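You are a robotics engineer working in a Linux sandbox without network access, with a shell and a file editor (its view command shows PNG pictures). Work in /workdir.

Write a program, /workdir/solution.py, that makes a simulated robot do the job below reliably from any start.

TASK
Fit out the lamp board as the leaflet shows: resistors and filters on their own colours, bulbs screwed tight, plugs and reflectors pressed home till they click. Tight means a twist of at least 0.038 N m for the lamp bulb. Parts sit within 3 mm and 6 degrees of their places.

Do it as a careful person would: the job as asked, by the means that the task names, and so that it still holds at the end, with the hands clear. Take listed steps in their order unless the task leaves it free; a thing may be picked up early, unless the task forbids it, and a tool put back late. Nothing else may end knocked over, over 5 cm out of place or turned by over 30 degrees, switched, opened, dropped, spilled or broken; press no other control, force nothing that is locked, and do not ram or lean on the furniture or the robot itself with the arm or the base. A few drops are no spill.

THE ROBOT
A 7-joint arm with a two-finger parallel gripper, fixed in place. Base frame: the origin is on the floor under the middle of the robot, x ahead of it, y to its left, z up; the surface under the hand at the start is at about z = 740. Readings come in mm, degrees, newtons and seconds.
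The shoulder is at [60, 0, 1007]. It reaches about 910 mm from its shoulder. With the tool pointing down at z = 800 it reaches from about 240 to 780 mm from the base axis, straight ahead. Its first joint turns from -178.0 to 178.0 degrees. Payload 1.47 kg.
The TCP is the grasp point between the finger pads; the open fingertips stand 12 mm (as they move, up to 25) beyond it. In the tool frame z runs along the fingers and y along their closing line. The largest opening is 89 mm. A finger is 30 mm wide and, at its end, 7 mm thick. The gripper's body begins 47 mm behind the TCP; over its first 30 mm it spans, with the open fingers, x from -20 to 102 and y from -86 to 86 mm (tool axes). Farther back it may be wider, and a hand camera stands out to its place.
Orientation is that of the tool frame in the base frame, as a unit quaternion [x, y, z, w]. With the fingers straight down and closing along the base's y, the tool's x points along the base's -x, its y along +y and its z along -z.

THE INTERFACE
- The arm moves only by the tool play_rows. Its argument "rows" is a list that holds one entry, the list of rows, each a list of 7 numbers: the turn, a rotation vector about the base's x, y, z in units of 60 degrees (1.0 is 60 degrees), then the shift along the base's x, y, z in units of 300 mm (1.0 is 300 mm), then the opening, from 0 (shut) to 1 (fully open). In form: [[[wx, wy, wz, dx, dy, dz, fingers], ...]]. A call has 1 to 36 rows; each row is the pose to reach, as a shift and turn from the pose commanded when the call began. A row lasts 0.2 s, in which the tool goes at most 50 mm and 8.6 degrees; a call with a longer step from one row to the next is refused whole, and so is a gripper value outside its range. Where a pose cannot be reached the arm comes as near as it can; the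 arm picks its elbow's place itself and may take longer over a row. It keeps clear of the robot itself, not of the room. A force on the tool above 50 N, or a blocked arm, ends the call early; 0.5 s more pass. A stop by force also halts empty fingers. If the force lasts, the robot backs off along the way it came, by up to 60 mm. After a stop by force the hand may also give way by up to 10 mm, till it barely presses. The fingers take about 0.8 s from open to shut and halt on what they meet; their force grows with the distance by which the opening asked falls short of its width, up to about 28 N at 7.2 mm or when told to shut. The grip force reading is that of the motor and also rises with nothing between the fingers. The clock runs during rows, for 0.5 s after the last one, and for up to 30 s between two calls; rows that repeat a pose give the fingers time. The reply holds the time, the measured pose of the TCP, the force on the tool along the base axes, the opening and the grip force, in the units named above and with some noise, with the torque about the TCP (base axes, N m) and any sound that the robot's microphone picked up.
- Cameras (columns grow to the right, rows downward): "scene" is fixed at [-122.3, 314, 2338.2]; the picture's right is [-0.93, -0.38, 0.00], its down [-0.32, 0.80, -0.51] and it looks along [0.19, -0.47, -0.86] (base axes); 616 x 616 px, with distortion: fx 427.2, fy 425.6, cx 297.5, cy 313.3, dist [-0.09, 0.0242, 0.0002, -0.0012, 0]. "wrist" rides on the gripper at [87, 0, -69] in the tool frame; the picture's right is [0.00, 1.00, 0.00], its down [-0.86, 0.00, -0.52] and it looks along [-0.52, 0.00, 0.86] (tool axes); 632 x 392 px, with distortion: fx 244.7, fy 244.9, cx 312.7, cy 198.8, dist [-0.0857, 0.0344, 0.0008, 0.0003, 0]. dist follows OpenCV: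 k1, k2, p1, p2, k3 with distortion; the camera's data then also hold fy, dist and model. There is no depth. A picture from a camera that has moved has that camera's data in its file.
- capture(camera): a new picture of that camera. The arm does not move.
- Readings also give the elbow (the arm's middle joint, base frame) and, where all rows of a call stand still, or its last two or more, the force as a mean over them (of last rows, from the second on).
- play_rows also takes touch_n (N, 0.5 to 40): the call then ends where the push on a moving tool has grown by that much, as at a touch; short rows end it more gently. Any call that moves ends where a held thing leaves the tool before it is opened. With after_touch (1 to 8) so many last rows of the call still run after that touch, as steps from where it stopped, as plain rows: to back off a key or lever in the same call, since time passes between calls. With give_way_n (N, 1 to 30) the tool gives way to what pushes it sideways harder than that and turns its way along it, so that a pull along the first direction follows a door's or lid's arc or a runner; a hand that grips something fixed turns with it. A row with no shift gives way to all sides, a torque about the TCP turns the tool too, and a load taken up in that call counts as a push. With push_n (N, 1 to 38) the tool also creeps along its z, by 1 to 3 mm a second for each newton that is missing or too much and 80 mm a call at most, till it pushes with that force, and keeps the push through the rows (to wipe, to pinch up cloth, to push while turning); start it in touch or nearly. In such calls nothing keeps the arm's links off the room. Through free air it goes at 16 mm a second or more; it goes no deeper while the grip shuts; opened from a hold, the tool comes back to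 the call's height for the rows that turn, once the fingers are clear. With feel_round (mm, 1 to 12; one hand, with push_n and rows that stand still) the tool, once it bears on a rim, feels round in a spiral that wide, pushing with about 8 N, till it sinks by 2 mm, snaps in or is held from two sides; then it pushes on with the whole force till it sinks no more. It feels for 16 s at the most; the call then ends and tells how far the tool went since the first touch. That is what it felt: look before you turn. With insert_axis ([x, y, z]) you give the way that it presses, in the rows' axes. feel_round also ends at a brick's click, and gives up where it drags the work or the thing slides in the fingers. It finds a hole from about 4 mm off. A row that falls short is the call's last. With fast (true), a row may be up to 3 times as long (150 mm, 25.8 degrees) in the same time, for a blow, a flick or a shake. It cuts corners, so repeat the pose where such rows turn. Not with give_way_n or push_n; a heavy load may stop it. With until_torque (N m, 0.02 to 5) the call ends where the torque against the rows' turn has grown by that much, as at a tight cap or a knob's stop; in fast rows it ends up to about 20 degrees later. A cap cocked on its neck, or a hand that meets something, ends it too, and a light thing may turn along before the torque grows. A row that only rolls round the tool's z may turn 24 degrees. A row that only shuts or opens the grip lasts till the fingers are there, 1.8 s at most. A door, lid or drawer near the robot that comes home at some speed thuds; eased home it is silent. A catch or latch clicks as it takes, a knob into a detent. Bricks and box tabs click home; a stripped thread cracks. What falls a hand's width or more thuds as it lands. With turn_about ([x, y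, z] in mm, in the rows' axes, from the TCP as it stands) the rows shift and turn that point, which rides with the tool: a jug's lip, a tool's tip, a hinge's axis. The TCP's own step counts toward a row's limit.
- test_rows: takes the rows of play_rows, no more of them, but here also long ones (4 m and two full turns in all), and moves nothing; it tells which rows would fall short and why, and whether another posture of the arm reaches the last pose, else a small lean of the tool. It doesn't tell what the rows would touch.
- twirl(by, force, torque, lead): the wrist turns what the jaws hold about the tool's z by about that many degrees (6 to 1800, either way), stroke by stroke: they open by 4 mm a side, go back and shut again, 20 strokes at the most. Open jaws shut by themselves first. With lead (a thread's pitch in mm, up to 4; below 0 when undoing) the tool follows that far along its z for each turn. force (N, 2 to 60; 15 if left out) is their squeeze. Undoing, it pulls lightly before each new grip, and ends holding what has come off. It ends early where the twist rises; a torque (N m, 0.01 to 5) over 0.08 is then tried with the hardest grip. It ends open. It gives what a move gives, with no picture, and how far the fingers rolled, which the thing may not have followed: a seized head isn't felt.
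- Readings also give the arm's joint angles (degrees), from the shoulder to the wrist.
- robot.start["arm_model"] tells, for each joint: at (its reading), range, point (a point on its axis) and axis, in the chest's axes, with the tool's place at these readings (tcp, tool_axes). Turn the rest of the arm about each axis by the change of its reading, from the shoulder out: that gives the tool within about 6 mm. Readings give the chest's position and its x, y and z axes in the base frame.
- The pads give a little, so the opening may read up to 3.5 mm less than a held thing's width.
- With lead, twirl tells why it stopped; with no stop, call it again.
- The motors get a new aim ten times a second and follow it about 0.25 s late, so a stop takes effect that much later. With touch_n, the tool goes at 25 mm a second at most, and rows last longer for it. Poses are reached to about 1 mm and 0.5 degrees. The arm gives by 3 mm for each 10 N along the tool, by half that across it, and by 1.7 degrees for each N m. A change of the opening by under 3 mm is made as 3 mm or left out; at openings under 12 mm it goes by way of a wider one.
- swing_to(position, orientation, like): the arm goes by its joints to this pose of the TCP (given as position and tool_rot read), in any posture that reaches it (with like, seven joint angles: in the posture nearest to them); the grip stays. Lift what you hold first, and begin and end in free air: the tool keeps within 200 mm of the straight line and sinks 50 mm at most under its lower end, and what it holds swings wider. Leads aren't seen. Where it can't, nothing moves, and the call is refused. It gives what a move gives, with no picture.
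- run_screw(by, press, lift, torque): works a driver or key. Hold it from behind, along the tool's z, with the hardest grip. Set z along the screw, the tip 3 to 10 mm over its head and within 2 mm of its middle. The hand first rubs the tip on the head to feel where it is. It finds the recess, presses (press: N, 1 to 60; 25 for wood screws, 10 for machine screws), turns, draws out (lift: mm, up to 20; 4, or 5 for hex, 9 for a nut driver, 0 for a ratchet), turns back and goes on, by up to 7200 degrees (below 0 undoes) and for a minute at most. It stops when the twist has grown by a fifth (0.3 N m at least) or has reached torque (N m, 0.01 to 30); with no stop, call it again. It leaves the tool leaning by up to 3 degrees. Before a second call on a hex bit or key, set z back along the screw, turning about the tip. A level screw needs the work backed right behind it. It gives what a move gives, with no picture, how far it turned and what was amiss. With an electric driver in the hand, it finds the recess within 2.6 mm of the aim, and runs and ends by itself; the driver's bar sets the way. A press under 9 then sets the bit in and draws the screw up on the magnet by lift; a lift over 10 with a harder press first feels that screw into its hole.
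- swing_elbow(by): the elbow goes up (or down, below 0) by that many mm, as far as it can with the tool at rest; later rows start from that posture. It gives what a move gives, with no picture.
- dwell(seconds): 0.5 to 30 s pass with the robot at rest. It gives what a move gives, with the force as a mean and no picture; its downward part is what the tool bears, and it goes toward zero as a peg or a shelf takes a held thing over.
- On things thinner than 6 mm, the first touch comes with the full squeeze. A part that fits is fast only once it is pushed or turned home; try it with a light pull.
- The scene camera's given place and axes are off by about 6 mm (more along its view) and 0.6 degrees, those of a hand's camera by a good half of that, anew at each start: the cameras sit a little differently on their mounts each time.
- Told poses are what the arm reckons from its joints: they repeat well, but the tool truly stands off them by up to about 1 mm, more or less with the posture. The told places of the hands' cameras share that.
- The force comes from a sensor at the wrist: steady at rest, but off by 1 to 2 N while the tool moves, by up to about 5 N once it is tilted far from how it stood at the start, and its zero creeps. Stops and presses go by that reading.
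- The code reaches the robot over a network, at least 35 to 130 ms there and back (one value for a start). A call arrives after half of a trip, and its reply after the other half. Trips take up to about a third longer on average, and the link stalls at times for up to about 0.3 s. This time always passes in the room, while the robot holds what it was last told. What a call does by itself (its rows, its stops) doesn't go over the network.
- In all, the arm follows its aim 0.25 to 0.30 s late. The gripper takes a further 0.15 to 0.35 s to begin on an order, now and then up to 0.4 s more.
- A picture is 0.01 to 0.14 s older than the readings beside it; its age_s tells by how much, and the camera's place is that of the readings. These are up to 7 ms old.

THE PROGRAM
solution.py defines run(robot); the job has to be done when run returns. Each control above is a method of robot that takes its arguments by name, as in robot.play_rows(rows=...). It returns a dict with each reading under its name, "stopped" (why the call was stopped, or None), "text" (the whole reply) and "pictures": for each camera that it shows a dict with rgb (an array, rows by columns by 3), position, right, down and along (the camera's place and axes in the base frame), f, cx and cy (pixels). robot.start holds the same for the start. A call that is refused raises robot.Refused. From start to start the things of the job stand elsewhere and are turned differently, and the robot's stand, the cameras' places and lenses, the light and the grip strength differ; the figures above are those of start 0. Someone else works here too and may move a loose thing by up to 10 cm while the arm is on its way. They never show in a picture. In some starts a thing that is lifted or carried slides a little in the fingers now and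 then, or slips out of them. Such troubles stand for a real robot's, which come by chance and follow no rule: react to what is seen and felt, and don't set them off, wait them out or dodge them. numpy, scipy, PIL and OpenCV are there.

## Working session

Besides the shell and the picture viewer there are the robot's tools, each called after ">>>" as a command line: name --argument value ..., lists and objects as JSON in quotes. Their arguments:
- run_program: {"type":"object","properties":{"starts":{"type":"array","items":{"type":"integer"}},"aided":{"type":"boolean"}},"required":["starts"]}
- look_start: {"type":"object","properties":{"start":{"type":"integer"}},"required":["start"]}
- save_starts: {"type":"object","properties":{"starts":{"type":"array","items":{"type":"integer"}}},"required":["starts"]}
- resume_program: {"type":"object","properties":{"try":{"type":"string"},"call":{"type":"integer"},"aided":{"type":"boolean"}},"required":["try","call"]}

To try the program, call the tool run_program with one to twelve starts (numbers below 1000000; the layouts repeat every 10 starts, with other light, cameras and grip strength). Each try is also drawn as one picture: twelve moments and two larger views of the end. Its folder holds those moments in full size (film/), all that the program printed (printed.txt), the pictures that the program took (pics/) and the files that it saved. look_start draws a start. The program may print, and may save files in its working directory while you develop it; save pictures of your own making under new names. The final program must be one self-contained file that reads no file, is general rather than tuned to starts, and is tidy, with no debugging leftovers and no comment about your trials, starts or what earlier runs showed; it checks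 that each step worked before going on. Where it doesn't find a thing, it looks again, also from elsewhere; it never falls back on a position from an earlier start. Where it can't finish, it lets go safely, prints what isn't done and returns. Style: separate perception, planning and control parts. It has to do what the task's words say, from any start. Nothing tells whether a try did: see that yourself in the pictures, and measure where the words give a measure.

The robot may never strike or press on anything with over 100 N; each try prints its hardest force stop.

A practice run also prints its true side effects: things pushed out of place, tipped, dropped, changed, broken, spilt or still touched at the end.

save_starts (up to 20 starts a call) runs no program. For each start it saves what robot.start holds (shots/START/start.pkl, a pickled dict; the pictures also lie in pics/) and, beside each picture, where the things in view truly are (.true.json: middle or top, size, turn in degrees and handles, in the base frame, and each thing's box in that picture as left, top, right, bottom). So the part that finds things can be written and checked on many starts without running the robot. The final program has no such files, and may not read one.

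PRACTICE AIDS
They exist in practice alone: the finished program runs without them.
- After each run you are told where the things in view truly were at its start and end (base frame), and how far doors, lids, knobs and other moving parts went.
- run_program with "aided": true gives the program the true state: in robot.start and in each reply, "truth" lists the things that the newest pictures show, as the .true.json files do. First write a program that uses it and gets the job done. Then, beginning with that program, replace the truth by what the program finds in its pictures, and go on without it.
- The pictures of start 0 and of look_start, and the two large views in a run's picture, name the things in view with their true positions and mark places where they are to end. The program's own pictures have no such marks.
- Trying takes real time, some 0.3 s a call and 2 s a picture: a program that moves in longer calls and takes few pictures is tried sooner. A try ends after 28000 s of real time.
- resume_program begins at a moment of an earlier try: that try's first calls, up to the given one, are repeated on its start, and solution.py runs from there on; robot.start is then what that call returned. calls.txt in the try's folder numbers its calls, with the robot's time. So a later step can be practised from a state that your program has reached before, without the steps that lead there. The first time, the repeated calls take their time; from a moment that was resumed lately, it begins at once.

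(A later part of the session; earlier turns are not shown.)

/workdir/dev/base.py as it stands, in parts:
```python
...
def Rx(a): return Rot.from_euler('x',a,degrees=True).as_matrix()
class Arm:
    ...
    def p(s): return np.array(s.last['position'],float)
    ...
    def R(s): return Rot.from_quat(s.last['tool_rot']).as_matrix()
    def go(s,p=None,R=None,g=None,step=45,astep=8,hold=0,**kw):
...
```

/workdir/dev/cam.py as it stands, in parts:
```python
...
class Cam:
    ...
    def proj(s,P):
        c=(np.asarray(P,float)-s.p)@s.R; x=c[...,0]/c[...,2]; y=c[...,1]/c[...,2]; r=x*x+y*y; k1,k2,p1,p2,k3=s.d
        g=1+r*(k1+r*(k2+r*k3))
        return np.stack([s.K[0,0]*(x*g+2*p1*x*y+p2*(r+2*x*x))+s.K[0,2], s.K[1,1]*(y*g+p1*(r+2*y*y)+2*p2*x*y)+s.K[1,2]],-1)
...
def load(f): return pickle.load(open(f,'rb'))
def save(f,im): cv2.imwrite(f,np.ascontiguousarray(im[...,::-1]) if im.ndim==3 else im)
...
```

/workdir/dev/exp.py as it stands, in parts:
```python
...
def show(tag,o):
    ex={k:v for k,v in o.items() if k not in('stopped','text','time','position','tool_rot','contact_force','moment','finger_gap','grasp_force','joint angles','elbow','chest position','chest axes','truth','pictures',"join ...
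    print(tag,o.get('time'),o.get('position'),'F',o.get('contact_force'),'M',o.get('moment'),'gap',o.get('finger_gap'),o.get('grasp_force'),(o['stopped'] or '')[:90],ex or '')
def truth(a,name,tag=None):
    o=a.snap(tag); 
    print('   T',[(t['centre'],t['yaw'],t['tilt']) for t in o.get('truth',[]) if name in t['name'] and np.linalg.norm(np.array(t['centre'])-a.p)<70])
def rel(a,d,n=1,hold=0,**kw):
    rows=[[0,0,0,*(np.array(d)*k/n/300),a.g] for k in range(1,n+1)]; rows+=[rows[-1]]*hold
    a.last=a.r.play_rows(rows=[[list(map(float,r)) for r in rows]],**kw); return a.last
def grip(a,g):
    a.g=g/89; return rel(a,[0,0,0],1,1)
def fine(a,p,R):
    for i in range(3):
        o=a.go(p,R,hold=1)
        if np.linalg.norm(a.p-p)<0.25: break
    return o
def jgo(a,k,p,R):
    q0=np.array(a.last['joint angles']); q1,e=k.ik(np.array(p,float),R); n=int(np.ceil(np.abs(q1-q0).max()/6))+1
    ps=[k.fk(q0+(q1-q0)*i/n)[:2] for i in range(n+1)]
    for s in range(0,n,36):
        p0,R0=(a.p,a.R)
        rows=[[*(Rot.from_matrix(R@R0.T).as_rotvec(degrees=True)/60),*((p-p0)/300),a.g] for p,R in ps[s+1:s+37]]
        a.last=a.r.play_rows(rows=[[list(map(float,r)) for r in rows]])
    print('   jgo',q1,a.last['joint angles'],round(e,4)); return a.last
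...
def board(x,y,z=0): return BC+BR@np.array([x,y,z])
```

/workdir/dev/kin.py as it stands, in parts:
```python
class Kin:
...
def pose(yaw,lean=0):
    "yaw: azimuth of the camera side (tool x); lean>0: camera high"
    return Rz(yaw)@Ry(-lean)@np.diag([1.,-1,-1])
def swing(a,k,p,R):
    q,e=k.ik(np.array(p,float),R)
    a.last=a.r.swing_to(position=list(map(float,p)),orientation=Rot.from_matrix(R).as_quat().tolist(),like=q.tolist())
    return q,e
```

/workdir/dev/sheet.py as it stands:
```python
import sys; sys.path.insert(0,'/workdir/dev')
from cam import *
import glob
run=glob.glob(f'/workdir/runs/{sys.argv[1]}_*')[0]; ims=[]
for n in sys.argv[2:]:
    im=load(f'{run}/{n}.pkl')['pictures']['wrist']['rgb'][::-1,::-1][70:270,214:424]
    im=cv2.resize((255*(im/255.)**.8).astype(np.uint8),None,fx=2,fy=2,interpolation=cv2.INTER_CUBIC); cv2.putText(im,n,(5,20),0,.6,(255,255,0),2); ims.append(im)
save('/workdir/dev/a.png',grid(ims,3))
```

>>> resume_program --try "007_start1" --call 75 --aided true

```text
start 1: the program crashed; ended at 209 s after 33 calls; force stops 0; side effects: none; picture: runs/008_start1/film.png
truly, at the start (base frame, mm): lamp board middle [589.0, -57.0, 762.0], turned -89.0 degrees; red filter middle [620.0, 141.0, 769.0], turned -90.0 degrees; green filter middle [620.0, 285.0, 769.0], turned -90.0 degrees; blue filter middle [620.0, 213.0, 769.0], turned -90.0 degrees; link plug middle [482.0, -285.0, 748.0], turned -99.0 degrees; red resistor plug middle [713.0, -329.0, 748.0], turned -118.0 degrees; lamp bulb middle [496.0, 366.0, 748.0], turned 149.0 degrees; reflector tube middle [705.0, 285.0, 785.0], turned -90.0 degrees; link plug middle [480.0, -221.0, 748.0], turned 120.0 degrees; green resistor plug middle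 [730.0, -379.0, 748.0], turned 176.0 degrees; lamp bulb middle [623.0, 380.0, 748.0], turned 109.0 degrees; reflector tube middle [705.0, 213.0, 785.0], turned -90.0 degrees; link plug middle [619.0, -410.0, 748.0], turned -102.0 degrees; blue resistor plug middle [524.0, -406.0, 748.0], turned 173.0 degrees; lamp bulb middle [587.0, 94.0, 748.0], turned -2.0 degrees; reflector tube middle [705.0, 141.0, 785.0], turned -90.0 degrees
truly, at the end (base frame, mm): lamp board middle [590.0, -57.0, 762.0], turned -89.0 degrees; red filter middle [620.0, 141.0, 769.0], turned -90.0 degrees; green filter middle [620.0, 285.0, 769.0], turned -90.0 degrees; blue filter middle [620.0, 213.0, 769.0], turned -90.0 degrees; link plug middle [482.0, -285.0, 748.0], turned -99.0 degrees; red resistor plug middle [713.0, -329.0, 748.0], turned -118.0 degrees; lamp bulb middle [645.0, -56.0, 793.0], turned 109.0 degrees; reflector tube middle [705.0, 285.0, 785.0], turned -90.0 degrees; link plug middle [480.0, -221.0, 748.0], turned 120.0 degrees; green resistor plug middle [730.0, -379.0, 748.0], turned 176.0 degrees; lamp bulb middle [623.0, 380.0, 748.0], turned 109.0 degrees; reflector tube middle [705.0, 213.0, 785.0], turned -90.0 degrees; link plug middle [619.0, -410.0, 748.0], turned -102.0 degrees; blue resistor plug middle [524.0, -406.0, 748.0], turned 173.0 degrees; lamp bulb middle [587.0, 94.0, 748.0], turned -2.0 degrees; reflector tube middle [645.0, -56.0, 800.0], turned -90.0 degrees
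 gap 44.0 27.5  {'mean force': [0.03, -0.22, 0.41]}
   T [([705.0, 140.0, 785.0], -90.0, 0)]
   T [([704.0, 140.0, 845.0], -90.0, 0)]
   jgo [-5.6 27.3  0.  94.6  0.  58.1 -5.6] [-3.9, 27.4, -2.0, 94.4, 0.9, 58.4, -5.8] 0.0
   T [([645.0, -57.0, 843.0], -90.0, 0)]
in 195.5 [645.7, -57.3, 829.5] F [-0.1, 0.1, 0.8] M [0.01, -0.04, -0.01] gap 44.0 28.2 stopped in row 24: the force on the tool changed by as much as was asked; the commanded po 
bottom [-0.4 -0.2  3.5]
   T [([645.0, -57.0, 800.0], -90.0, 0)]
more 196.8 [646.0, -57.3, 829.5] F [-0.8, 0.1, 3.4] M [0.03, 0.04, -0.01] gap 44.0 27.8  {'mean force': [-0.98, 0.13, 3.49]}
more 197.9 [646.1, -57.3, 829.5] F [-1.6, 0.6, 6.3] M [0.08, 0.08, 0.0] gap 44.0 28.1  {'mean force': [-1.58, 0.69, 6.28]}
more 199.2 [646.1, -57.3, 829.4] F [-3.4, 0.9, 9.4] M [0.07, 0.1, 0.0] gap 44.0 27.9  {'mean force': [-3.3, 0.92, 9.46]}
more 200.3 [646.4, -57.2, 829.4] F [-5.4, 1.1, 12.6] M [0.07, 0.11, 0.0] gap 44.0 27.6  {'mean force': [-5.2, 1.09, 12.61]}
more 201.5 [646.6, -57.1, 829.2] F [-5.6, 0.2, 15.2] M [0.05, 0.15, 0.02] gap 44.0 27.4  {'mean force': [-5.69, 0.29, 14.86]}
more 202.7 [647.0, -57.4, 828.8] F [-5.5, 0.2, 15.8] M [0.07, 0.14, 0.01] gap 44.0 27.9  {'mean force': [-5.49, 0.17, 15.83]}
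more 203.9 [647.7, -57.3, 827.2] F [-5.0, 0.9, 17.0] M [0.05, 0.12, 0.0] gap 44.0 27.3  {'mean force': [-5.24, 0.78, 17.03]}
   T [([647.0, -57.0, 799.0], -90.0, 3)]
open 207.6 [645.3, -56.7, 827.5] F [-0.1, -0.3, 0.4] M [0.07, -0.01, -0.01] gap 60.0 0.0  {'mean force': [0.63, -0.16, 0.63]}
   T []
Traceback (most recent call last):
  File "solution.py", line 100, in run
    c=np.array([620,283.5,768+24.3]); jgo(a,k,c+[0,0,70],R); fine(a,c+[0,0,25],R); show('at',a.go(c,R,step=8,touch_n=4)); show('grip',grip(a,0)); truth(a,'filter','f1')
                                      ~~~^^^^^^^^^^^^^^^^^^
  File "solution.py", line 84, in jgo
    a.last=a.r.play_rows(rows=[[list(map(float,r)) for r in rows]])
           ~~~~~~~~~~~~~^^^^^^^^^^^^^^^^^^^^^^^^^^^^^^^^^^^^^^^^^^^
Refused: row 6 steps farther than a row can; nothing moved
```

```bash
cd /workdir; sed -n 88,97p runs/008_start1/calls.txt | tr '\n' ';'; sed -i 's|n=int(np.ceil(np.abs(q1-q0).max()/6))+1|n=int(np.ceil(np.abs(q1-q0).max()/3))+1|' dev/exp.py; cp solution.py dev/exp8.py; cat dev/base.py dev/kin.py dev/exp.py > solution.py; cat >> solution.py <<'E'
def run(robot):
    a=Arm(robot); k=Kin(dict(robot.start))
    a.last=robot.dwell(seconds=0.5); a.g=0; show('st',a.last)
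    for f in (10,15,20,25,30,36):
        o=rel(a,[0,0,0],1,9,push_n=f); show(f'push {f}',o); truth(a,'refl')
        if 'click' in o['text']: print(o['text'][-300:]); break
    show('after',robot.dwell(seconds=0.5)); show('still',rel(a,[0,0,0],1,2)); show('up',rel(a,[0,0,5],1,2)); show('up',rel(a,[0,0,5],1,2));
E
```

```text
88 187.1 s play_rows;89 188.1 s play_rows;90 189.1 s play_rows;91 190.1 s play_rows;92 190.2 s capture;93 195.5 s play_rows;94 195.5 s capture;95 196.8 s play_rows;96 197.9 s play_rows;97 199.2 s play_rows;
```

>>> resume_program --try "008_start1" --call 94 --aided true

```text
start 1: the program ran to its end; ended at 217 s after 17 calls; force stops 0; side effects: lb reflector2 is still touched; picture: runs/009_start1/film.png
truly, at the start (base frame, mm): lamp board middle [589.0, -57.0, 762.0], turned -89.0 degrees; red filter middle [620.0, 141.0, 769.0], turned -90.0 degrees; green filter middle [620.0, 285.0, 769.0], turned -90.0 degrees; blue filter middle [620.0, 213.0, 769.0], turned -90.0 degrees; link plug middle [482.0, -285.0, 748.0], turned -99.0 degrees; red resistor plug middle [713.0, -329.0, 748.0], turned -118.0 degrees; lamp bulb middle [496.0, 366.0, 748.0], turned 149.0 degrees; reflector tube middle [705.0, 285.0, 785.0], turned -90.0 degrees; link plug middle [480.0, -221.0, 748.0], turned 120.0 degrees; green resistor plug middle [730.0, -379.0, 748.0], turned 176.0 degrees; lamp bulb middle [623.0, 380.0, 748.0], turned 109.0 degrees; reflector tube middle [705.0, 213.0, 785.0], turned -90.0 degrees; link plug middle [619.0, -410.0, 748.0], turned -102.0 degrees; blue resistor plug middle [524.0, -406.0, 748.0], turned 173.0 degrees; lamp bulb middle [587.0, 94.0, 748.0], turned -2.0 degrees; reflector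 tube middle [705.0, 141.0, 785.0], turned -90.0 degrees
truly, at the end (base frame, mm): lamp board middle [590.0, -57.0, 762.0], turned -89.0 degrees; red filter middle [620.0, 141.0, 769.0], turned -90.0 degrees; green filter middle [620.0, 285.0, 769.0], turned -90.0 degrees; blue filter middle [620.0, 213.0, 769.0], turned -90.0 degrees; link plug middle [482.0, -285.0, 748.0], turned -99.0 degrees; lamp bulb middle [646.0, -56.0, 793.0], turned 109.0 degrees; reflector tube middle [705.0, 285.0, 785.0], turned -90.0 degrees; link plug middle [480.0, -221.0, 748.0], turned 120.0 degrees; green resistor plug middle [730.0, -379.0, 748.0], turned 176.0 degrees; lamp bulb middle [623.0, 380.0, 748.0], turned 109.0 degrees; reflector tube middle [705.0, 213.0, 785.0], turned -90.0 degrees; link plug middle [619.0, -410.0, 748.0], turned -102.0 degrees; blue resistor plug middle [524.0, -406.0, 748.0], turned 173.0 degrees; lamp bulb middle [587.0, 94.0, 748.0], turned -2.0 degrees; reflector tube middle [646.0, -56.0, 798.0], turned -90.0 degrees; lamp board leaflet middle [872.0, 59.0, 873.0], turned -86.0 degrees
st 196.6 [645.7, -57.3, 829.5] F [-0.3, 0.0, 0.5] M [0.03, -0.03, -0.01] gap 44.0 27.2  {'mean force': [-0.14, 0.01, 0.63]}
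push 10 199.2 [646.1, -57.2, 829.4] F [-1.6, 0.0, 7.6] M [0.03, 0.09, 0.0] gap 44.0 27.5  {'mean force': [-3.93, 0.4, 8.56]}
   T [([646.0, -56.0, 800.0], -90.0, 0)]
push 15 201.9 [647.0, -57.1, 829.2] F [-5.4, 0.1, 14.0] M [0.06, 0.14, 0.01] gap 44.0 28.0  {'mean force': [-5.38, 0.54, 13.71]}
   T [([646.0, -56.0, 799.0], -90.0, 2)]
push 20 204.6 [648.8, -57.0, 824.1] F [-3.7, 0.3, 17.9] M [0.06, 0.1, 0.0] gap 44.0 27.9  {'mean force': [-4.66, 0.54, 16.92]}
   T [([647.0, -56.0, 799.0], -90.0, 3)]
push 25 207.2 [650.7, -57.2, 807.0] F [-3.6, 1.1, 20.3] M [0.04, 0.11, 0.0] gap 44.0 27.8  {'mean force': [-2.65, 0.62, 18.08]}
   T [([646.0, -57.0, 799.0], -90.0, 0)]
push 30 209.9 [650.3, -57.0, 805.5] F [-9.2, 1.7, 29.7] M [0.06, 0.3, 0.01] gap 44.0 27.6  {'mean force': [-8.28, 1.33, 28.24], 'heard': 'snap'}
   T [([646.0, -56.0, 798.0], -90.0, 0)]
push 36 212.6 [650.3, -57.0, 805.5] F [-13.3, 1.8, 36.3] M [0.13, 0.42, 0.01] gap 44.0 27.3  {'mean force': [-12.69, 1.82, 35.26]}
   T [([646.0, -56.0, 798.0], -90.0, 0)]
after 213.7 [650.3, -57.0, 805.5] F [-13.4, 2.0, 36.6] M [0.1, 0.4, 0.01] gap 44.0 27.7  {'mean force': [-13.36, 1.9, 36.45]}
still 214.9 [650.3, -57.0, 805.5] F [-13.2, 1.9, 36.7] M [0.13, 0.44, 0.0] gap 44.0 28.6  {'mean force': [-13.35, 1.9, 36.46]}
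up 216.1 [650.2, -57.0, 805.5] F [-6.3, 1.8, 27.4] M [0.09, 0.27, -0.01] gap 44.0 27.7  {'mean force': [-6.1, 1.78, 27.28]}
up 217.3 [650.2, -57.0, 805.5] F [-3.5, 0.9, 19.6] M [0.1, 0.1, 0.0] gap 44.0 28.5  {'mean force': [-3.28, 0.9, 19.68]}
```

```bash
cd /workdir
cat >> dev/exp.py <<'E'
def press(a,fmax=38):
    F0=np.array(rel(a,[0,0,0],1,2)['mean force']); o=rel(a,[0,0,-12],8,touch_n=3); show('touch',o); F=np.array(o['contact_force'])-F0; tot=np.zeros(3)
    for i in range(10):
        d=np.r_[F[:2]*0.35,-4.]; d[:2]-=1.0*a.p[:2]/np.linalg.norm(a.p[:2]); tot+=d
        o=rel(a,d,2,2); F=np.array(o['mean force'])-F0; show('press',o)
        if 'heard' in o or F[2]>fmax: break
    rel(a,-tot+[0,0,3],4,1)
E
cat dev/base.py dev/kin.py dev/exp.py > solution.py; cat >> solution.py <<'E'
def run(robot):
    a=Arm(robot); k=Kin(dict(robot.start))
    a.last=robot.dwell(seconds=0.5); a.g=0; h=board(0,56,0); R=pose(0)
    grip(a,56); fine(a,h+[0,0,56+6+25.4],R); grip(a,30); truth(a,'refl','r4'); press(a); a.go(a.p+[0,0,30],g=60); truth(a,'refl','r6')
E
sed -n '/c=np.array(\[620,283.5/,/^    show(.in.,rel(a,\[0,0,-19\],15,touch_n=3/p' dev/exp8.py >> solution.py; cat >> solution.py <<'E'
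    for i in range(2): show('more',rel(a,[-.5,0,-2],1,2))
    rel(a,[1,0,4],2,1); show('open',grip(a,28)); a.go(a.p+[0,0,30]); truth(a,'plug','p14'); grip(a,0); fine(a,h+[0,0,25+13+25],R); press(a); a.go(a.p+[0,0,30],g=60); truth(a,'plug','p15')
E
```

```text
(no output)
```

>>> resume_program --try "008_start1" --call 94 --aided true

```text
start 1: the program ran to its end; ended at 368 s after 122 calls; force stops 0; side effects: none; picture: runs/010_start1/film.png
truly, at the start (base frame, mm): lamp board middle [589.0, -57.0, 762.0], turned -89.0 degrees; red filter middle [620.0, 141.0, 769.0], turned -90.0 degrees; green filter middle [620.0, 285.0, 769.0], turned -90.0 degrees; blue filter middle [620.0, 213.0, 769.0], turned -90.0 degrees; link plug middle [482.0, -285.0, 748.0], turned -99.0 degrees; red resistor plug middle [713.0, -329.0, 748.0], turned -118.0 degrees; lamp bulb middle [496.0, 366.0, 748.0], turned 149.0 degrees; reflector tube middle [705.0, 285.0, 785.0], turned -90.0 degrees; link plug middle [480.0, -221.0, 748.0], turned 120.0 degrees; green resistor plug middle [730.0, -379.0, 748.0], turned 176.0 degrees; lamp bulb middle [623.0, 380.0, 748.0], turned 109.0 degrees; reflector tube middle [705.0, 213.0, 785.0], turned -90.0 degrees; link plug middle [619.0, -410.0, 748.0], turned -102.0 degrees; blue resistor plug middle [524.0, -406.0, 748.0], turned 173.0 degrees; lamp bulb middle [587.0, 94.0, 748.0], turned -2.0 degrees; reflector tube middle [705.0, 141.0, 785.0], turned -90.0 degrees
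truly, at the end (base frame, mm): lamp board middle [590.0, -55.0, 762.0], turned -88.0 degrees; red filter middle [620.0, 141.0, 769.0], turned -90.0 degrees; green filter middle [646.0, -53.0, 829.0], turned -118.0 degrees; blue filter middle [620.0, 213.0, 769.0], turned -90.0 degrees; link plug middle [482.0, -285.0, 748.0], turned -99.0 degrees; red resistor plug middle [713.0, -329.0, 748.0], turned -118.0 degrees; reflector tube middle [705.0, 285.0, 785.0], turned -90.0 degrees; link plug middle [480.0, -221.0, 748.0], turned 120.0 degrees; green resistor plug middle [572.0, -19.0, 780.0], turned -26.0 degrees; lamp bulb middle [623.0, 380.0, 748.0], turned 109.0 degrees; reflector tube middle [705.0, 213.0, 785.0], turned -90.0 degrees; lamp bulb middle [587.0, 94.0, 748.0], turned -2.0 degrees; plug rack middle [600.0, -297.0, 751.0], turned -90.0 degrees; bulb rack middle [625.0, 213.0, 749.0], turned -90.0 degrees; lamp board leaflet middle [872.0, 59.0, 873.0], turned -86.0 degrees
5.0, -297.0, 768.0], -90.0, 0)]
at 326.9 [555.5, -298.3, 793.1] F [-0.3, 0.0, 0.2] M [0.02, -0.05, 0.01] gap 28.1 0.0  
grip 328.5 [555.5, -298.3, 793.2] F [0.0, -0.1, 0.3] M [0.0, 0.0, 0.0] gap 16.0 28.4  {'mean force': [-0.18, -0.08, 0.39]}
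   T [([555.0, -297.0, 768.0], -90.0, 0), ([600.0, -297.0, 751.0], -90.0, 0)]
lift 330.2 [554.5, -298.3, 832.1] F [0.1, -0.2, 0.1] M [0.04, 0.0, 0.01] gap 16.0 27.8  
   jgo [ -6.6  17.9   0.  116.3   0.   45.7  -8. ] [-10.8, 18.0, 4.4, 116.4, -1.4, 45.7, -7.2] 0.0
   T [([572.0, -58.0, 791.0], -88.0, 1)]
in 336.9 [572.8, -58.7, 816.2] F [-0.3, -0.1, 0.6] M [0.03, -0.04, 0.0] gap 16.0 28.3 stopped in row 3: the force on the tool changed by as much as was asked; the commanded pos 
tip [0.7 0.2 2. ]
   T [([572.0, -58.0, 791.0], -88.0, 1)]
more 338.1 [572.8, -58.8, 816.2] F [0.2, 0.8, 3.6] M [0.02, 0.02, 0.0] gap 16.0 27.5  {'mean force': [0.07, 0.67, 3.39]}
more 339.3 [572.8, -58.7, 816.2] F [-0.7, -0.1, 6.6] M [0.02, 0.05, 0.01] gap 16.0 28.7  {'mean force': [-0.54, -0.02, 6.54]}
open 342.0 [572.7, -58.8, 816.2] F [-0.1, 0.1, 0.2] M [0.0, -0.02, 0.0] gap 28.1 0.0  {'mean force': [-0.09, 0.07, 0.41]}
   T []
touch 350.9 [571.3, -59.0, 820.1] F [-0.1, 0.3, 0.2] M [-0.04, -0.02, 0.01] gap 0.0 22.2  
press 352.3 [570.8, -58.2, 816.6] F [-0.3, 0.2, 0.6] M [-0.03, -0.05, 0.0] gap 0.0 22.2  {'mean force': [-0.08, 0.19, 0.41]}
press 353.6 [569.4, -58.4, 812.0] F [-0.3, 0.0, 0.4] M [0.01, -0.05, 0.0] gap 0.0 22.7  {'mean force': [-0.09, 0.04, 0.37]}
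press 355.0 [568.3, -58.1, 808.0] F [-0.2, 0.1, 0.3] M [-0.01, -0.03, 0.01] gap 0.0 22.8  {'mean force': [-0.11, 0.08, 0.36]}
press 356.4 [567.6, -58.3, 804.5] F [0.0, 0.1, 0.6] M [-0.01, 0.0, 0.0] gap 0.0 22.1  {'mean force': [-0.11, 0.01, 0.5]}
press 357.8 [566.4, -58.1, 800.2] F [0.1, 0.1, 0.5] M [0.0, 0.01, 0.0] gap 0.0 22.3  {'mean force': [-0.12, 0.13, 0.45]}
press 359.2 [565.5, -57.6, 796.9] F [0.0, 0.1, 0.1] M [0.0, 0.0, 0.01] gap 0.0 22.7  {'mean force': [0.0, 0.11, 0.27]}
press 360.6 [565.0, -57.9, 795.8] F [-2.6, 0.8, 6.0] M [0.03, -0.07, 0.01] gap 0.0 22.8  {'mean force': [-2.68, 0.92, 6.04]}
press 362.0 [565.0, -57.9, 795.8] F [-2.1, 0.8, 12.1] M [0.05, 0.19, -0.02] gap 0.0 22.6  {'mean force': [-1.83, 0.86, 11.94]}
press 363.6 [565.0, -57.9, 795.9] F [-2.7, 0.8, 18.3] M [0.0, 0.27, 0.0] gap 0.0 22.7  {'mean force': [-2.48, 0.56, 18.23]}
press 365.0 [564.9, -57.9, 795.9] F [-3.3, 0.3, 24.4] M [0.05, 0.42, 0.0] gap 0.0 22.8  {'mean force': [-3.29, 0.33, 24.56]}
   T []
```

```bash
cd /workdir; sed "s/{'mean force': \[[^]]*\]//; s/the force on the tool changed.*//; s/ M \[[^]]*\]//" runs/010_start1/printed.txt | grep -v jgo | head -52; python3 dev/sheet.py 010 f2 f3 f4 p2 p6 p7 p9 p12 p13
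```

```text
   T [([645.0, -57.0, 800.0], -90.0, 0)]
touch 205.9 [645.5, -58.2, 849.9] F [-0.3, -0.2, 0.8] gap 29.9 0.4 stopped in row 7: 
press 207.3 [645.5, -58.0, 849.8] F [-0.1, -0.4, 5.8] gap 29.9 0.2  }
press 208.7 [645.6, -58.1, 849.6] F [-1.3, 0.2, 10.8] gap 29.9 0.7  }
press 210.1 [645.4, -58.1, 849.5] F [-1.9, -0.3, 16.5] gap 30.4 0.9  }
press 212.2 [645.0, -57.4, 847.6] F [0.1, 0.4, 18.4] gap 33.2 4.8  , 'heard': 'snap'}
   T []
at 223.1 [619.9, 282.6, 792.3] F [-0.2, -0.4, 0.4] gap 59.7 0.0  
grip 225.0 [619.9, 282.5, 792.4] F [-0.1, -0.1, 0.5] gap 44.0 27.4  }
   T [([620.0, 283.0, 769.0], -90.0, 0)]
   T [([619.0, 284.0, 860.0], -97.0, 1)]
   T [([647.0, -57.0, 834.0], -99.0, 0)]
in 234.4 [645.9, -57.7, 859.1] F [-0.7, -0.2, 0.6] gap 43.2 27.4 stopped in row 3: 
bottom [ 0.4  0.6 55.7]
   T [([647.0, -57.0, 833.0], -99.0, 0)]
more 235.7 [645.9, -57.7, 859.2] F [-1.0, -0.1, 2.7] gap 43.2 27.5  }
more 236.8 [645.9, -57.6, 859.1] F [-2.6, 0.0, 5.9] gap 43.2 27.2  }
more 238.1 [645.8, -57.5, 859.0] F [-3.6, 0.2, 7.5] gap 43.2 27.2  }
open 240.7 [645.8, -57.8, 859.2] F [-0.3, -0.2, 0.3] gap 59.7 0.1  }
   T []
   T [([730.0, -379.0, 748.0], 176.0, 90)]
at 252.5 [734.9, -380.7, 771.1] F [-0.3, -0.4, 0.8] gap 46.4 0.1  
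grip 254.1 [734.8, -380.6, 771.0] F [-0.2, -0.2, 0.9] gap 34.0 28.2  }
   T [([713.0, -329.0, 748.0], -118.0, 90), ([730.0, -379.0, 748.0], -109.0, 90)]
   T [([729.0, -380.0, 807.0], -154.0, 90)]
down 273.5 [399.7, 1.3, 774.2] F [-0.5, -0.3, 0.2] gap 34.0 27.4 stopped in row 6: 
   T [([400.0, 7.0, 748.0], 90.0, 90)]
[399.1  -0.4 748. ]
   T []
down 287.2 [398.9, -18.6, 764.5] F [0.6, 0.0, 0.4] gap 46.1 0.0  
grip 288.6 [398.8, -18.7, 764.7] F [0.7, 0.3, 0.9] gap 34.0 27.8  }
   T [([399.0, 8.0, 748.0], -90.0, 90)]
   T [([399.0, 7.0, 797.0], -126.0, 90)]
over 310.1 [555.3, -314.1, 808.8] F [-0.2, 0.1, 0.0] gap 34.0 27.9  
   T [([555.0, -296.0, 784.0], -89.0, 1)]
in 313.8 [555.2, -314.9, 793.3] F [0.0, -0.1, 0.7] gap 34.0 27.7 stopped in row 15: 
tip [ -0.    0.1 -12.6]
   T [([555.0, -297.0, 768.0], -89.0, 1), ([600.0, -297.0, 751.0], -90.0, 0)]
   T [([555.0, -297.0, 768.0], -90.0, 0), ([600.0, -297.0, 751.0], -90.0, 0)]
   T [([555.0, -297.0, 768.0], -90.0, 0)]
at 326.9 [555.5, -298.3, 793.1] F [-0.3, 0.0, 0.2] gap 28.1 0.0  
grip 328.5 [555.5, -298.3, 793.2] F [0.0, -0.1, 0.3] gap 16.0 28.4  }
   T [([555.0, -297.0, 768.0], -90.0, 0), ([600.0, -297.0, 751.0], -90.0, 0)]
lift 330.2 [554.5, -298.3, 832.1] F [0.1, -0.2, 0.1] gap 16.0 27.8  
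   T [([572.0, -58.0, 791.0], -88.0, 1)]
in 336.9 [572.8, -58.7, 816.2] F [-0.3, -0.1, 0.6] gap 16.0 28.3 stopped in row 3: 
tip [0.7 0.2 2. ]
   T [([572.0, -58.0, 791.0], -88.0, 1)]
more 338.1 [572.8, -58.8, 816.2] F [0.2, 0.8, 3.6] gap 16.0 27.5  }
more 339.3 [572.8, -58.7, 816.2] F [-0.7, -0.1, 6.6] gap 16.0 28.7  }
open 342.0 [572.7, -58.8, 816.2] F [-0.1, 0.1, 0.2] gap 28.1 0.0  }
   T []
```

View /workdir/dev/a.png

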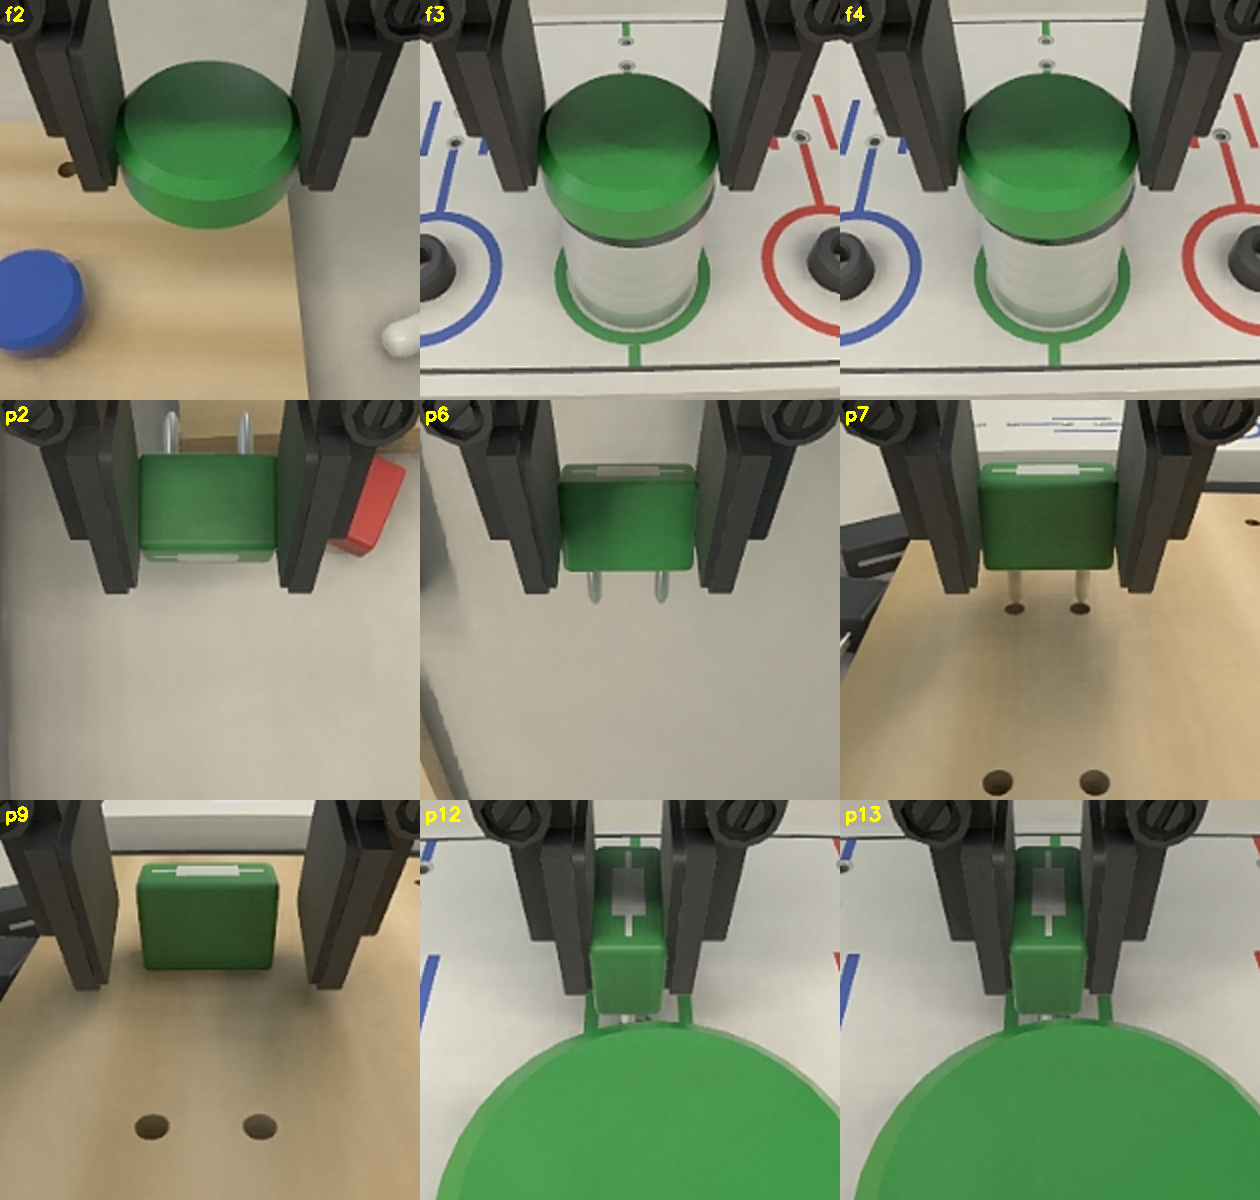

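```bash
cd /workdir
cat dev/base.py dev/kin.py dev/exp.py > solution.py; cat >> solution.py <<'E'
def run(robot):
    a=Arm(robot); k=Kin(dict(robot.start))
    def probe(R,g,tag,z0,p=(370,0)):
        a.g=g/89; swing(a,k,[*p,z0+60],R); a.go([*p,z0],R,hold=4)
        o=rel(a,[0,0,735-z0],30,touch_n=2); o2=rel(a,[0,0,-2],1,2); n=a.R.T@[0,0,-1]; F=np.array(o2['contact_force']); M=np.array(o2['moment'])
        print(tag,g,'dir',n.round(3).tolist(),'support',round(o['position'][2]-740,1),F,M,(o['stopped'] or '')[:30],o['joint angles']); a.go([*p,z0+60])
    for l in (-25,-35,-45,-60): probe(pose(90,l),20,f'lean {l}',850)
    for l in (76,82): probe(pose(90,l),20,f'lean {l}',810)
    for r in (25,35,45,60,70): probe(pose(180-20)@Rx(r) if 0 else pose(0)@Rx(r),20,f'roll {r}',840,(400,0))
    for r in (35,60): probe(pose(0)@Rx(r),60,f'roll {r}',850,(400,0))
    probe(pose(90,-35)@Rx(-25),20,'mix',870)
    probe(pose(90,-45)@Rx(-40),20,'mix',880)
E
cat > dev/t1.py <<'E'
import sys; sys.path.insert(0,'/workdir/dev')
from cam import *
corr=np.array([-0.6,0.84,5.6,-0.05,0.01,-0.17])
ims=[]
for g,t in((70,18.6),(24,25.1)):
    pic=dict(load(f'/workdir/runs/004_start1/g{g}.pkl')['pictures']['wrist']); s=np.sin(np.radians(31.14));c=np.cos(np.radians(31.14))
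    pic.update(position=[86.6,0,-70.1],right=[0,1,0],down=[-c,0,-s],along=[-s,0,c]); cam=Cam(pic,corr)
    x0,y0,f=312,200,5; im=cv2.resize((255*(cam.rgb[y0:392,x0-5:x0+125 if g<50 else x0+195]/255.)**.5).astype(np.uint8),None,fx=f,fy=f,interpolation=cv2.INTER_CUBIC)
    def line(a,b,col):
        uv=(cam.proj(np.linspace(a,b,8))-[x0-5-.5,y0-.5])*f; cv2.polylines(im,[uv.astype(np.int32)],False,col,1)
    for dy in(0,7,12,17,22): line([15,g/2+dy,t],[15,g/2+dy,t-50],(255,0,0))
    for dz in(0,10,20,30,40,50): line([15,g/2,t-dz],[15,g/2+22,t-dz],(255,255,0))
    line([15,g/2,t],[-15,g/2,t],(0,255,0)); line([-15,g/2,t-38],[-15,g/2,t],(0,255,0))
    ims.append(im[:,300:] if g>50 else im)
save('/workdir/dev/a.png',np.hstack(ims))
E
python3 dev/t1.py
```

```text
(no output)
```

>>> run_program --starts '[1]' --aided true

```text
start 1: the program ran to its end; ended at 161 s after 75 calls; force stops 1, the hardest at 50 N; side effects: none; picture: runs/011_start1/film.png
truly, at the start (base frame, mm): lamp board middle [589.0, -57.0, 762.0], turned -89.0 degrees; red filter middle [620.0, 141.0, 769.0], turned -90.0 degrees; green filter middle [620.0, 285.0, 769.0], turned -90.0 degrees; blue filter middle [620.0, 213.0, 769.0], turned -90.0 degrees; link plug middle [482.0, -285.0, 748.0], turned -99.0 degrees; red resistor plug middle [713.0, -329.0, 748.0], turned -118.0 degrees; lamp bulb middle [496.0, 366.0, 748.0], turned 149.0 degrees; reflector tube middle [705.0, 285.0, 785.0], turned -90.0 degrees; link plug middle [480.0, -221.0, 748.0], turned 120.0 degrees; green resistor plug middle [730.0, -379.0, 748.0], turned 176.0 degrees; lamp bulb middle [623.0, 380.0, 748.0], turned 109.0 degrees; reflector tube middle [705.0, 213.0, 785.0], turned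 -90.0 degrees; link plug middle [619.0, -410.0, 748.0], turned -102.0 degrees; blue resistor plug middle [524.0, -406.0, 748.0], turned 173.0 degrees; lamp bulb middle [587.0, 94.0, 748.0], turned -2.0 degrees; reflector tube middle [705.0, 141.0, 785.0], turned -90.0 degrees
truly, at the end (base frame, mm): lamp board middle [589.0, -57.0, 762.0], turned -89.0 degrees; red filter middle [620.0, 141.0, 769.0], turned -90.0 degrees; green filter middle [620.0, 285.0, 769.0], turned -90.0 degrees; blue filter middle [620.0, 213.0, 769.0], turned -90.0 degrees; link plug middle [482.0, -285.0, 748.0], turned -99.0 degrees; red resistor plug middle [713.0, -329.0, 748.0], turned -118.0 degrees; lamp bulb middle [496.0, 366.0, 748.0], turned 149.0 degrees; reflector tube middle [705.0, 285.0, 785.0], turned -90.0 degrees; link plug middle [480.0, -221.0, 748.0], turned 120.0 degrees; green resistor plug middle [730.0, -379.0, 748.0], turned 176.0 degrees; lamp bulb middle [623.0, 380.0, 748.0], turned 109.0 degrees; reflector tube middle [705.0, 213.0, 785.0], turned -90.0 degrees; link plug middle [619.0, -410.0, 748.0], turned -102.0 degrees; blue resistor plug middle [524.0, -406.0, 748.0], turned 173.0 degrees; lamp bulb middle [587.0, 94.0, 748.0], turned -2.0 degrees; reflector tube middle [705.0, 141.0, 785.0], turned -90.0 degrees
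lean -25 20 dir [0.423, -0.001, 0.906] support 28.8 [-0.3 -0.1  5. ] [0. 0. 0.] stopped in row 23: the force o [11.2, 1.0, 0.3, 155.2, -43.2, 37.3, -40.5]
lean -35 20 dir [0.574, -0.001, 0.819] support 28.6 [-1.4 -0.8  6.2] [0. 0. 0.] stopped in row 23: the force o [18.1, 5.4, 0.0, 151.6, -48.8, 46.6, -30.5]
lean -45 20 dir [0.713, 0.001, 0.701] support 27.6 [-1.6 -0.7  6.6] [-0. -0.  0.] stopped in row 23: the force o [24.4, 12.2, 0.0, 146.7, -50.9, 56.7, -23.1]
lean -60 20 dir [0.863, -0.002, 0.505] support 50.6 [-0.3 -0.7  1.5] [ 0.2 -0.1 -0. ] stopped in row 17: the force o [32.2, 18.5, -0.3, 140.6, -50.3, 72.5, -18.4]
lean 76 20 dir [-0.967, -0.0, 0.256] support 32.3 [0.1 0.8 4.2] [-0.4  0.1  0. ] stopped in row 17: the force o [-36.7, 34.5, -0.1, 131.2, 51.2, 84.5, -168.7]
lean 82 20 dir [-0.988, 0.002, 0.152] support 42.3 [0.2 0.9 6. ] [-0.5  0.1  0.1] stopped in row 13: the force o [-38.8, 37.9, 0.5, 128.6, 50.7, 90.2, -169.4]
roll 25 20 dir [0.004, 0.42, 0.908] support 29.0 [-1.3 -1.2  4.3] [-0.   0.1  0. ] stopped in row 22: the force o [-14.2, 5.2, 3.6, 149.9, 41.7, 37.8, -46.7]
roll 35 20 dir [-0.005, 0.571, 0.821] support 29.3 [-0.6 -1.1  3.5] [-0.1  0.1  0.1] stopped in row 22: the force o [-14.4, 9.2, -2.0, 146.2, 48.9, 47.3, -57.8]
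roll 45 20 dir [0.003, 0.706, 0.708] support 28.6 [-0.6 -1.2  4.2] [-0.   0.1  0.1] stopped in row 22: the force o [-16.0, 15.0, -6.4, 141.9, 52.6, 58.1, -65.1]
roll 60 20 dir [0.002, 0.864, 0.504] support 31.4 [-0.7  1.   5.3] [-0.4  0.1  0. ] stopped in row 22: the force o [-19.6, 25.1, -9.6, 134.4, 55.3, 74.2, -72.7]
roll 70 20 dir [0.002, 0.937, 0.351] support 42.3 [-0.4  0.6  5.9] [-0.4  0.2  0.1] stopped in row 19: the force o [-32.9, 30.2, -0.1, 130.6, 53.2, 80.9, -73.7]
roll 35 60 dir [0.0, 0.572, 0.82] support 37.2 [-0.9 -1.4  3.1] [-0.1  0.1  0. ] stopped in row 21: the force o [-17.1, 7.9, 0.1, 146.2, 47.1, 48.4, -56.1]
roll 60 60 dir [0.003, 0.868, 0.496] support 44.1 [ 0.4 -0.9  2.8] [-0.1  0.1  0.1] stopped in row 19: the force o [-21.9, 23.0, -7.9, 135.0, 54.2, 74.9, -71.5]
mix 20 dir [0.574, -0.344, 0.743] support 32.0 [-1.8 -0.6  7.4] [ 0.   0.1 -0. ] stopped in row 24: the force o [15.1, -2.4, 2.6, 164.3, -89.6, 38.4, 3.1]
mix 20 dir [0.7, -0.452, 0.552] support 37.2 [-0.3 -1.6  4.2] [0.3 0.2 0.1] stopped in row 23: the force o [23.9, 2.0, 5.1, 168.0, -104.2, 54.2, 21.0]
```

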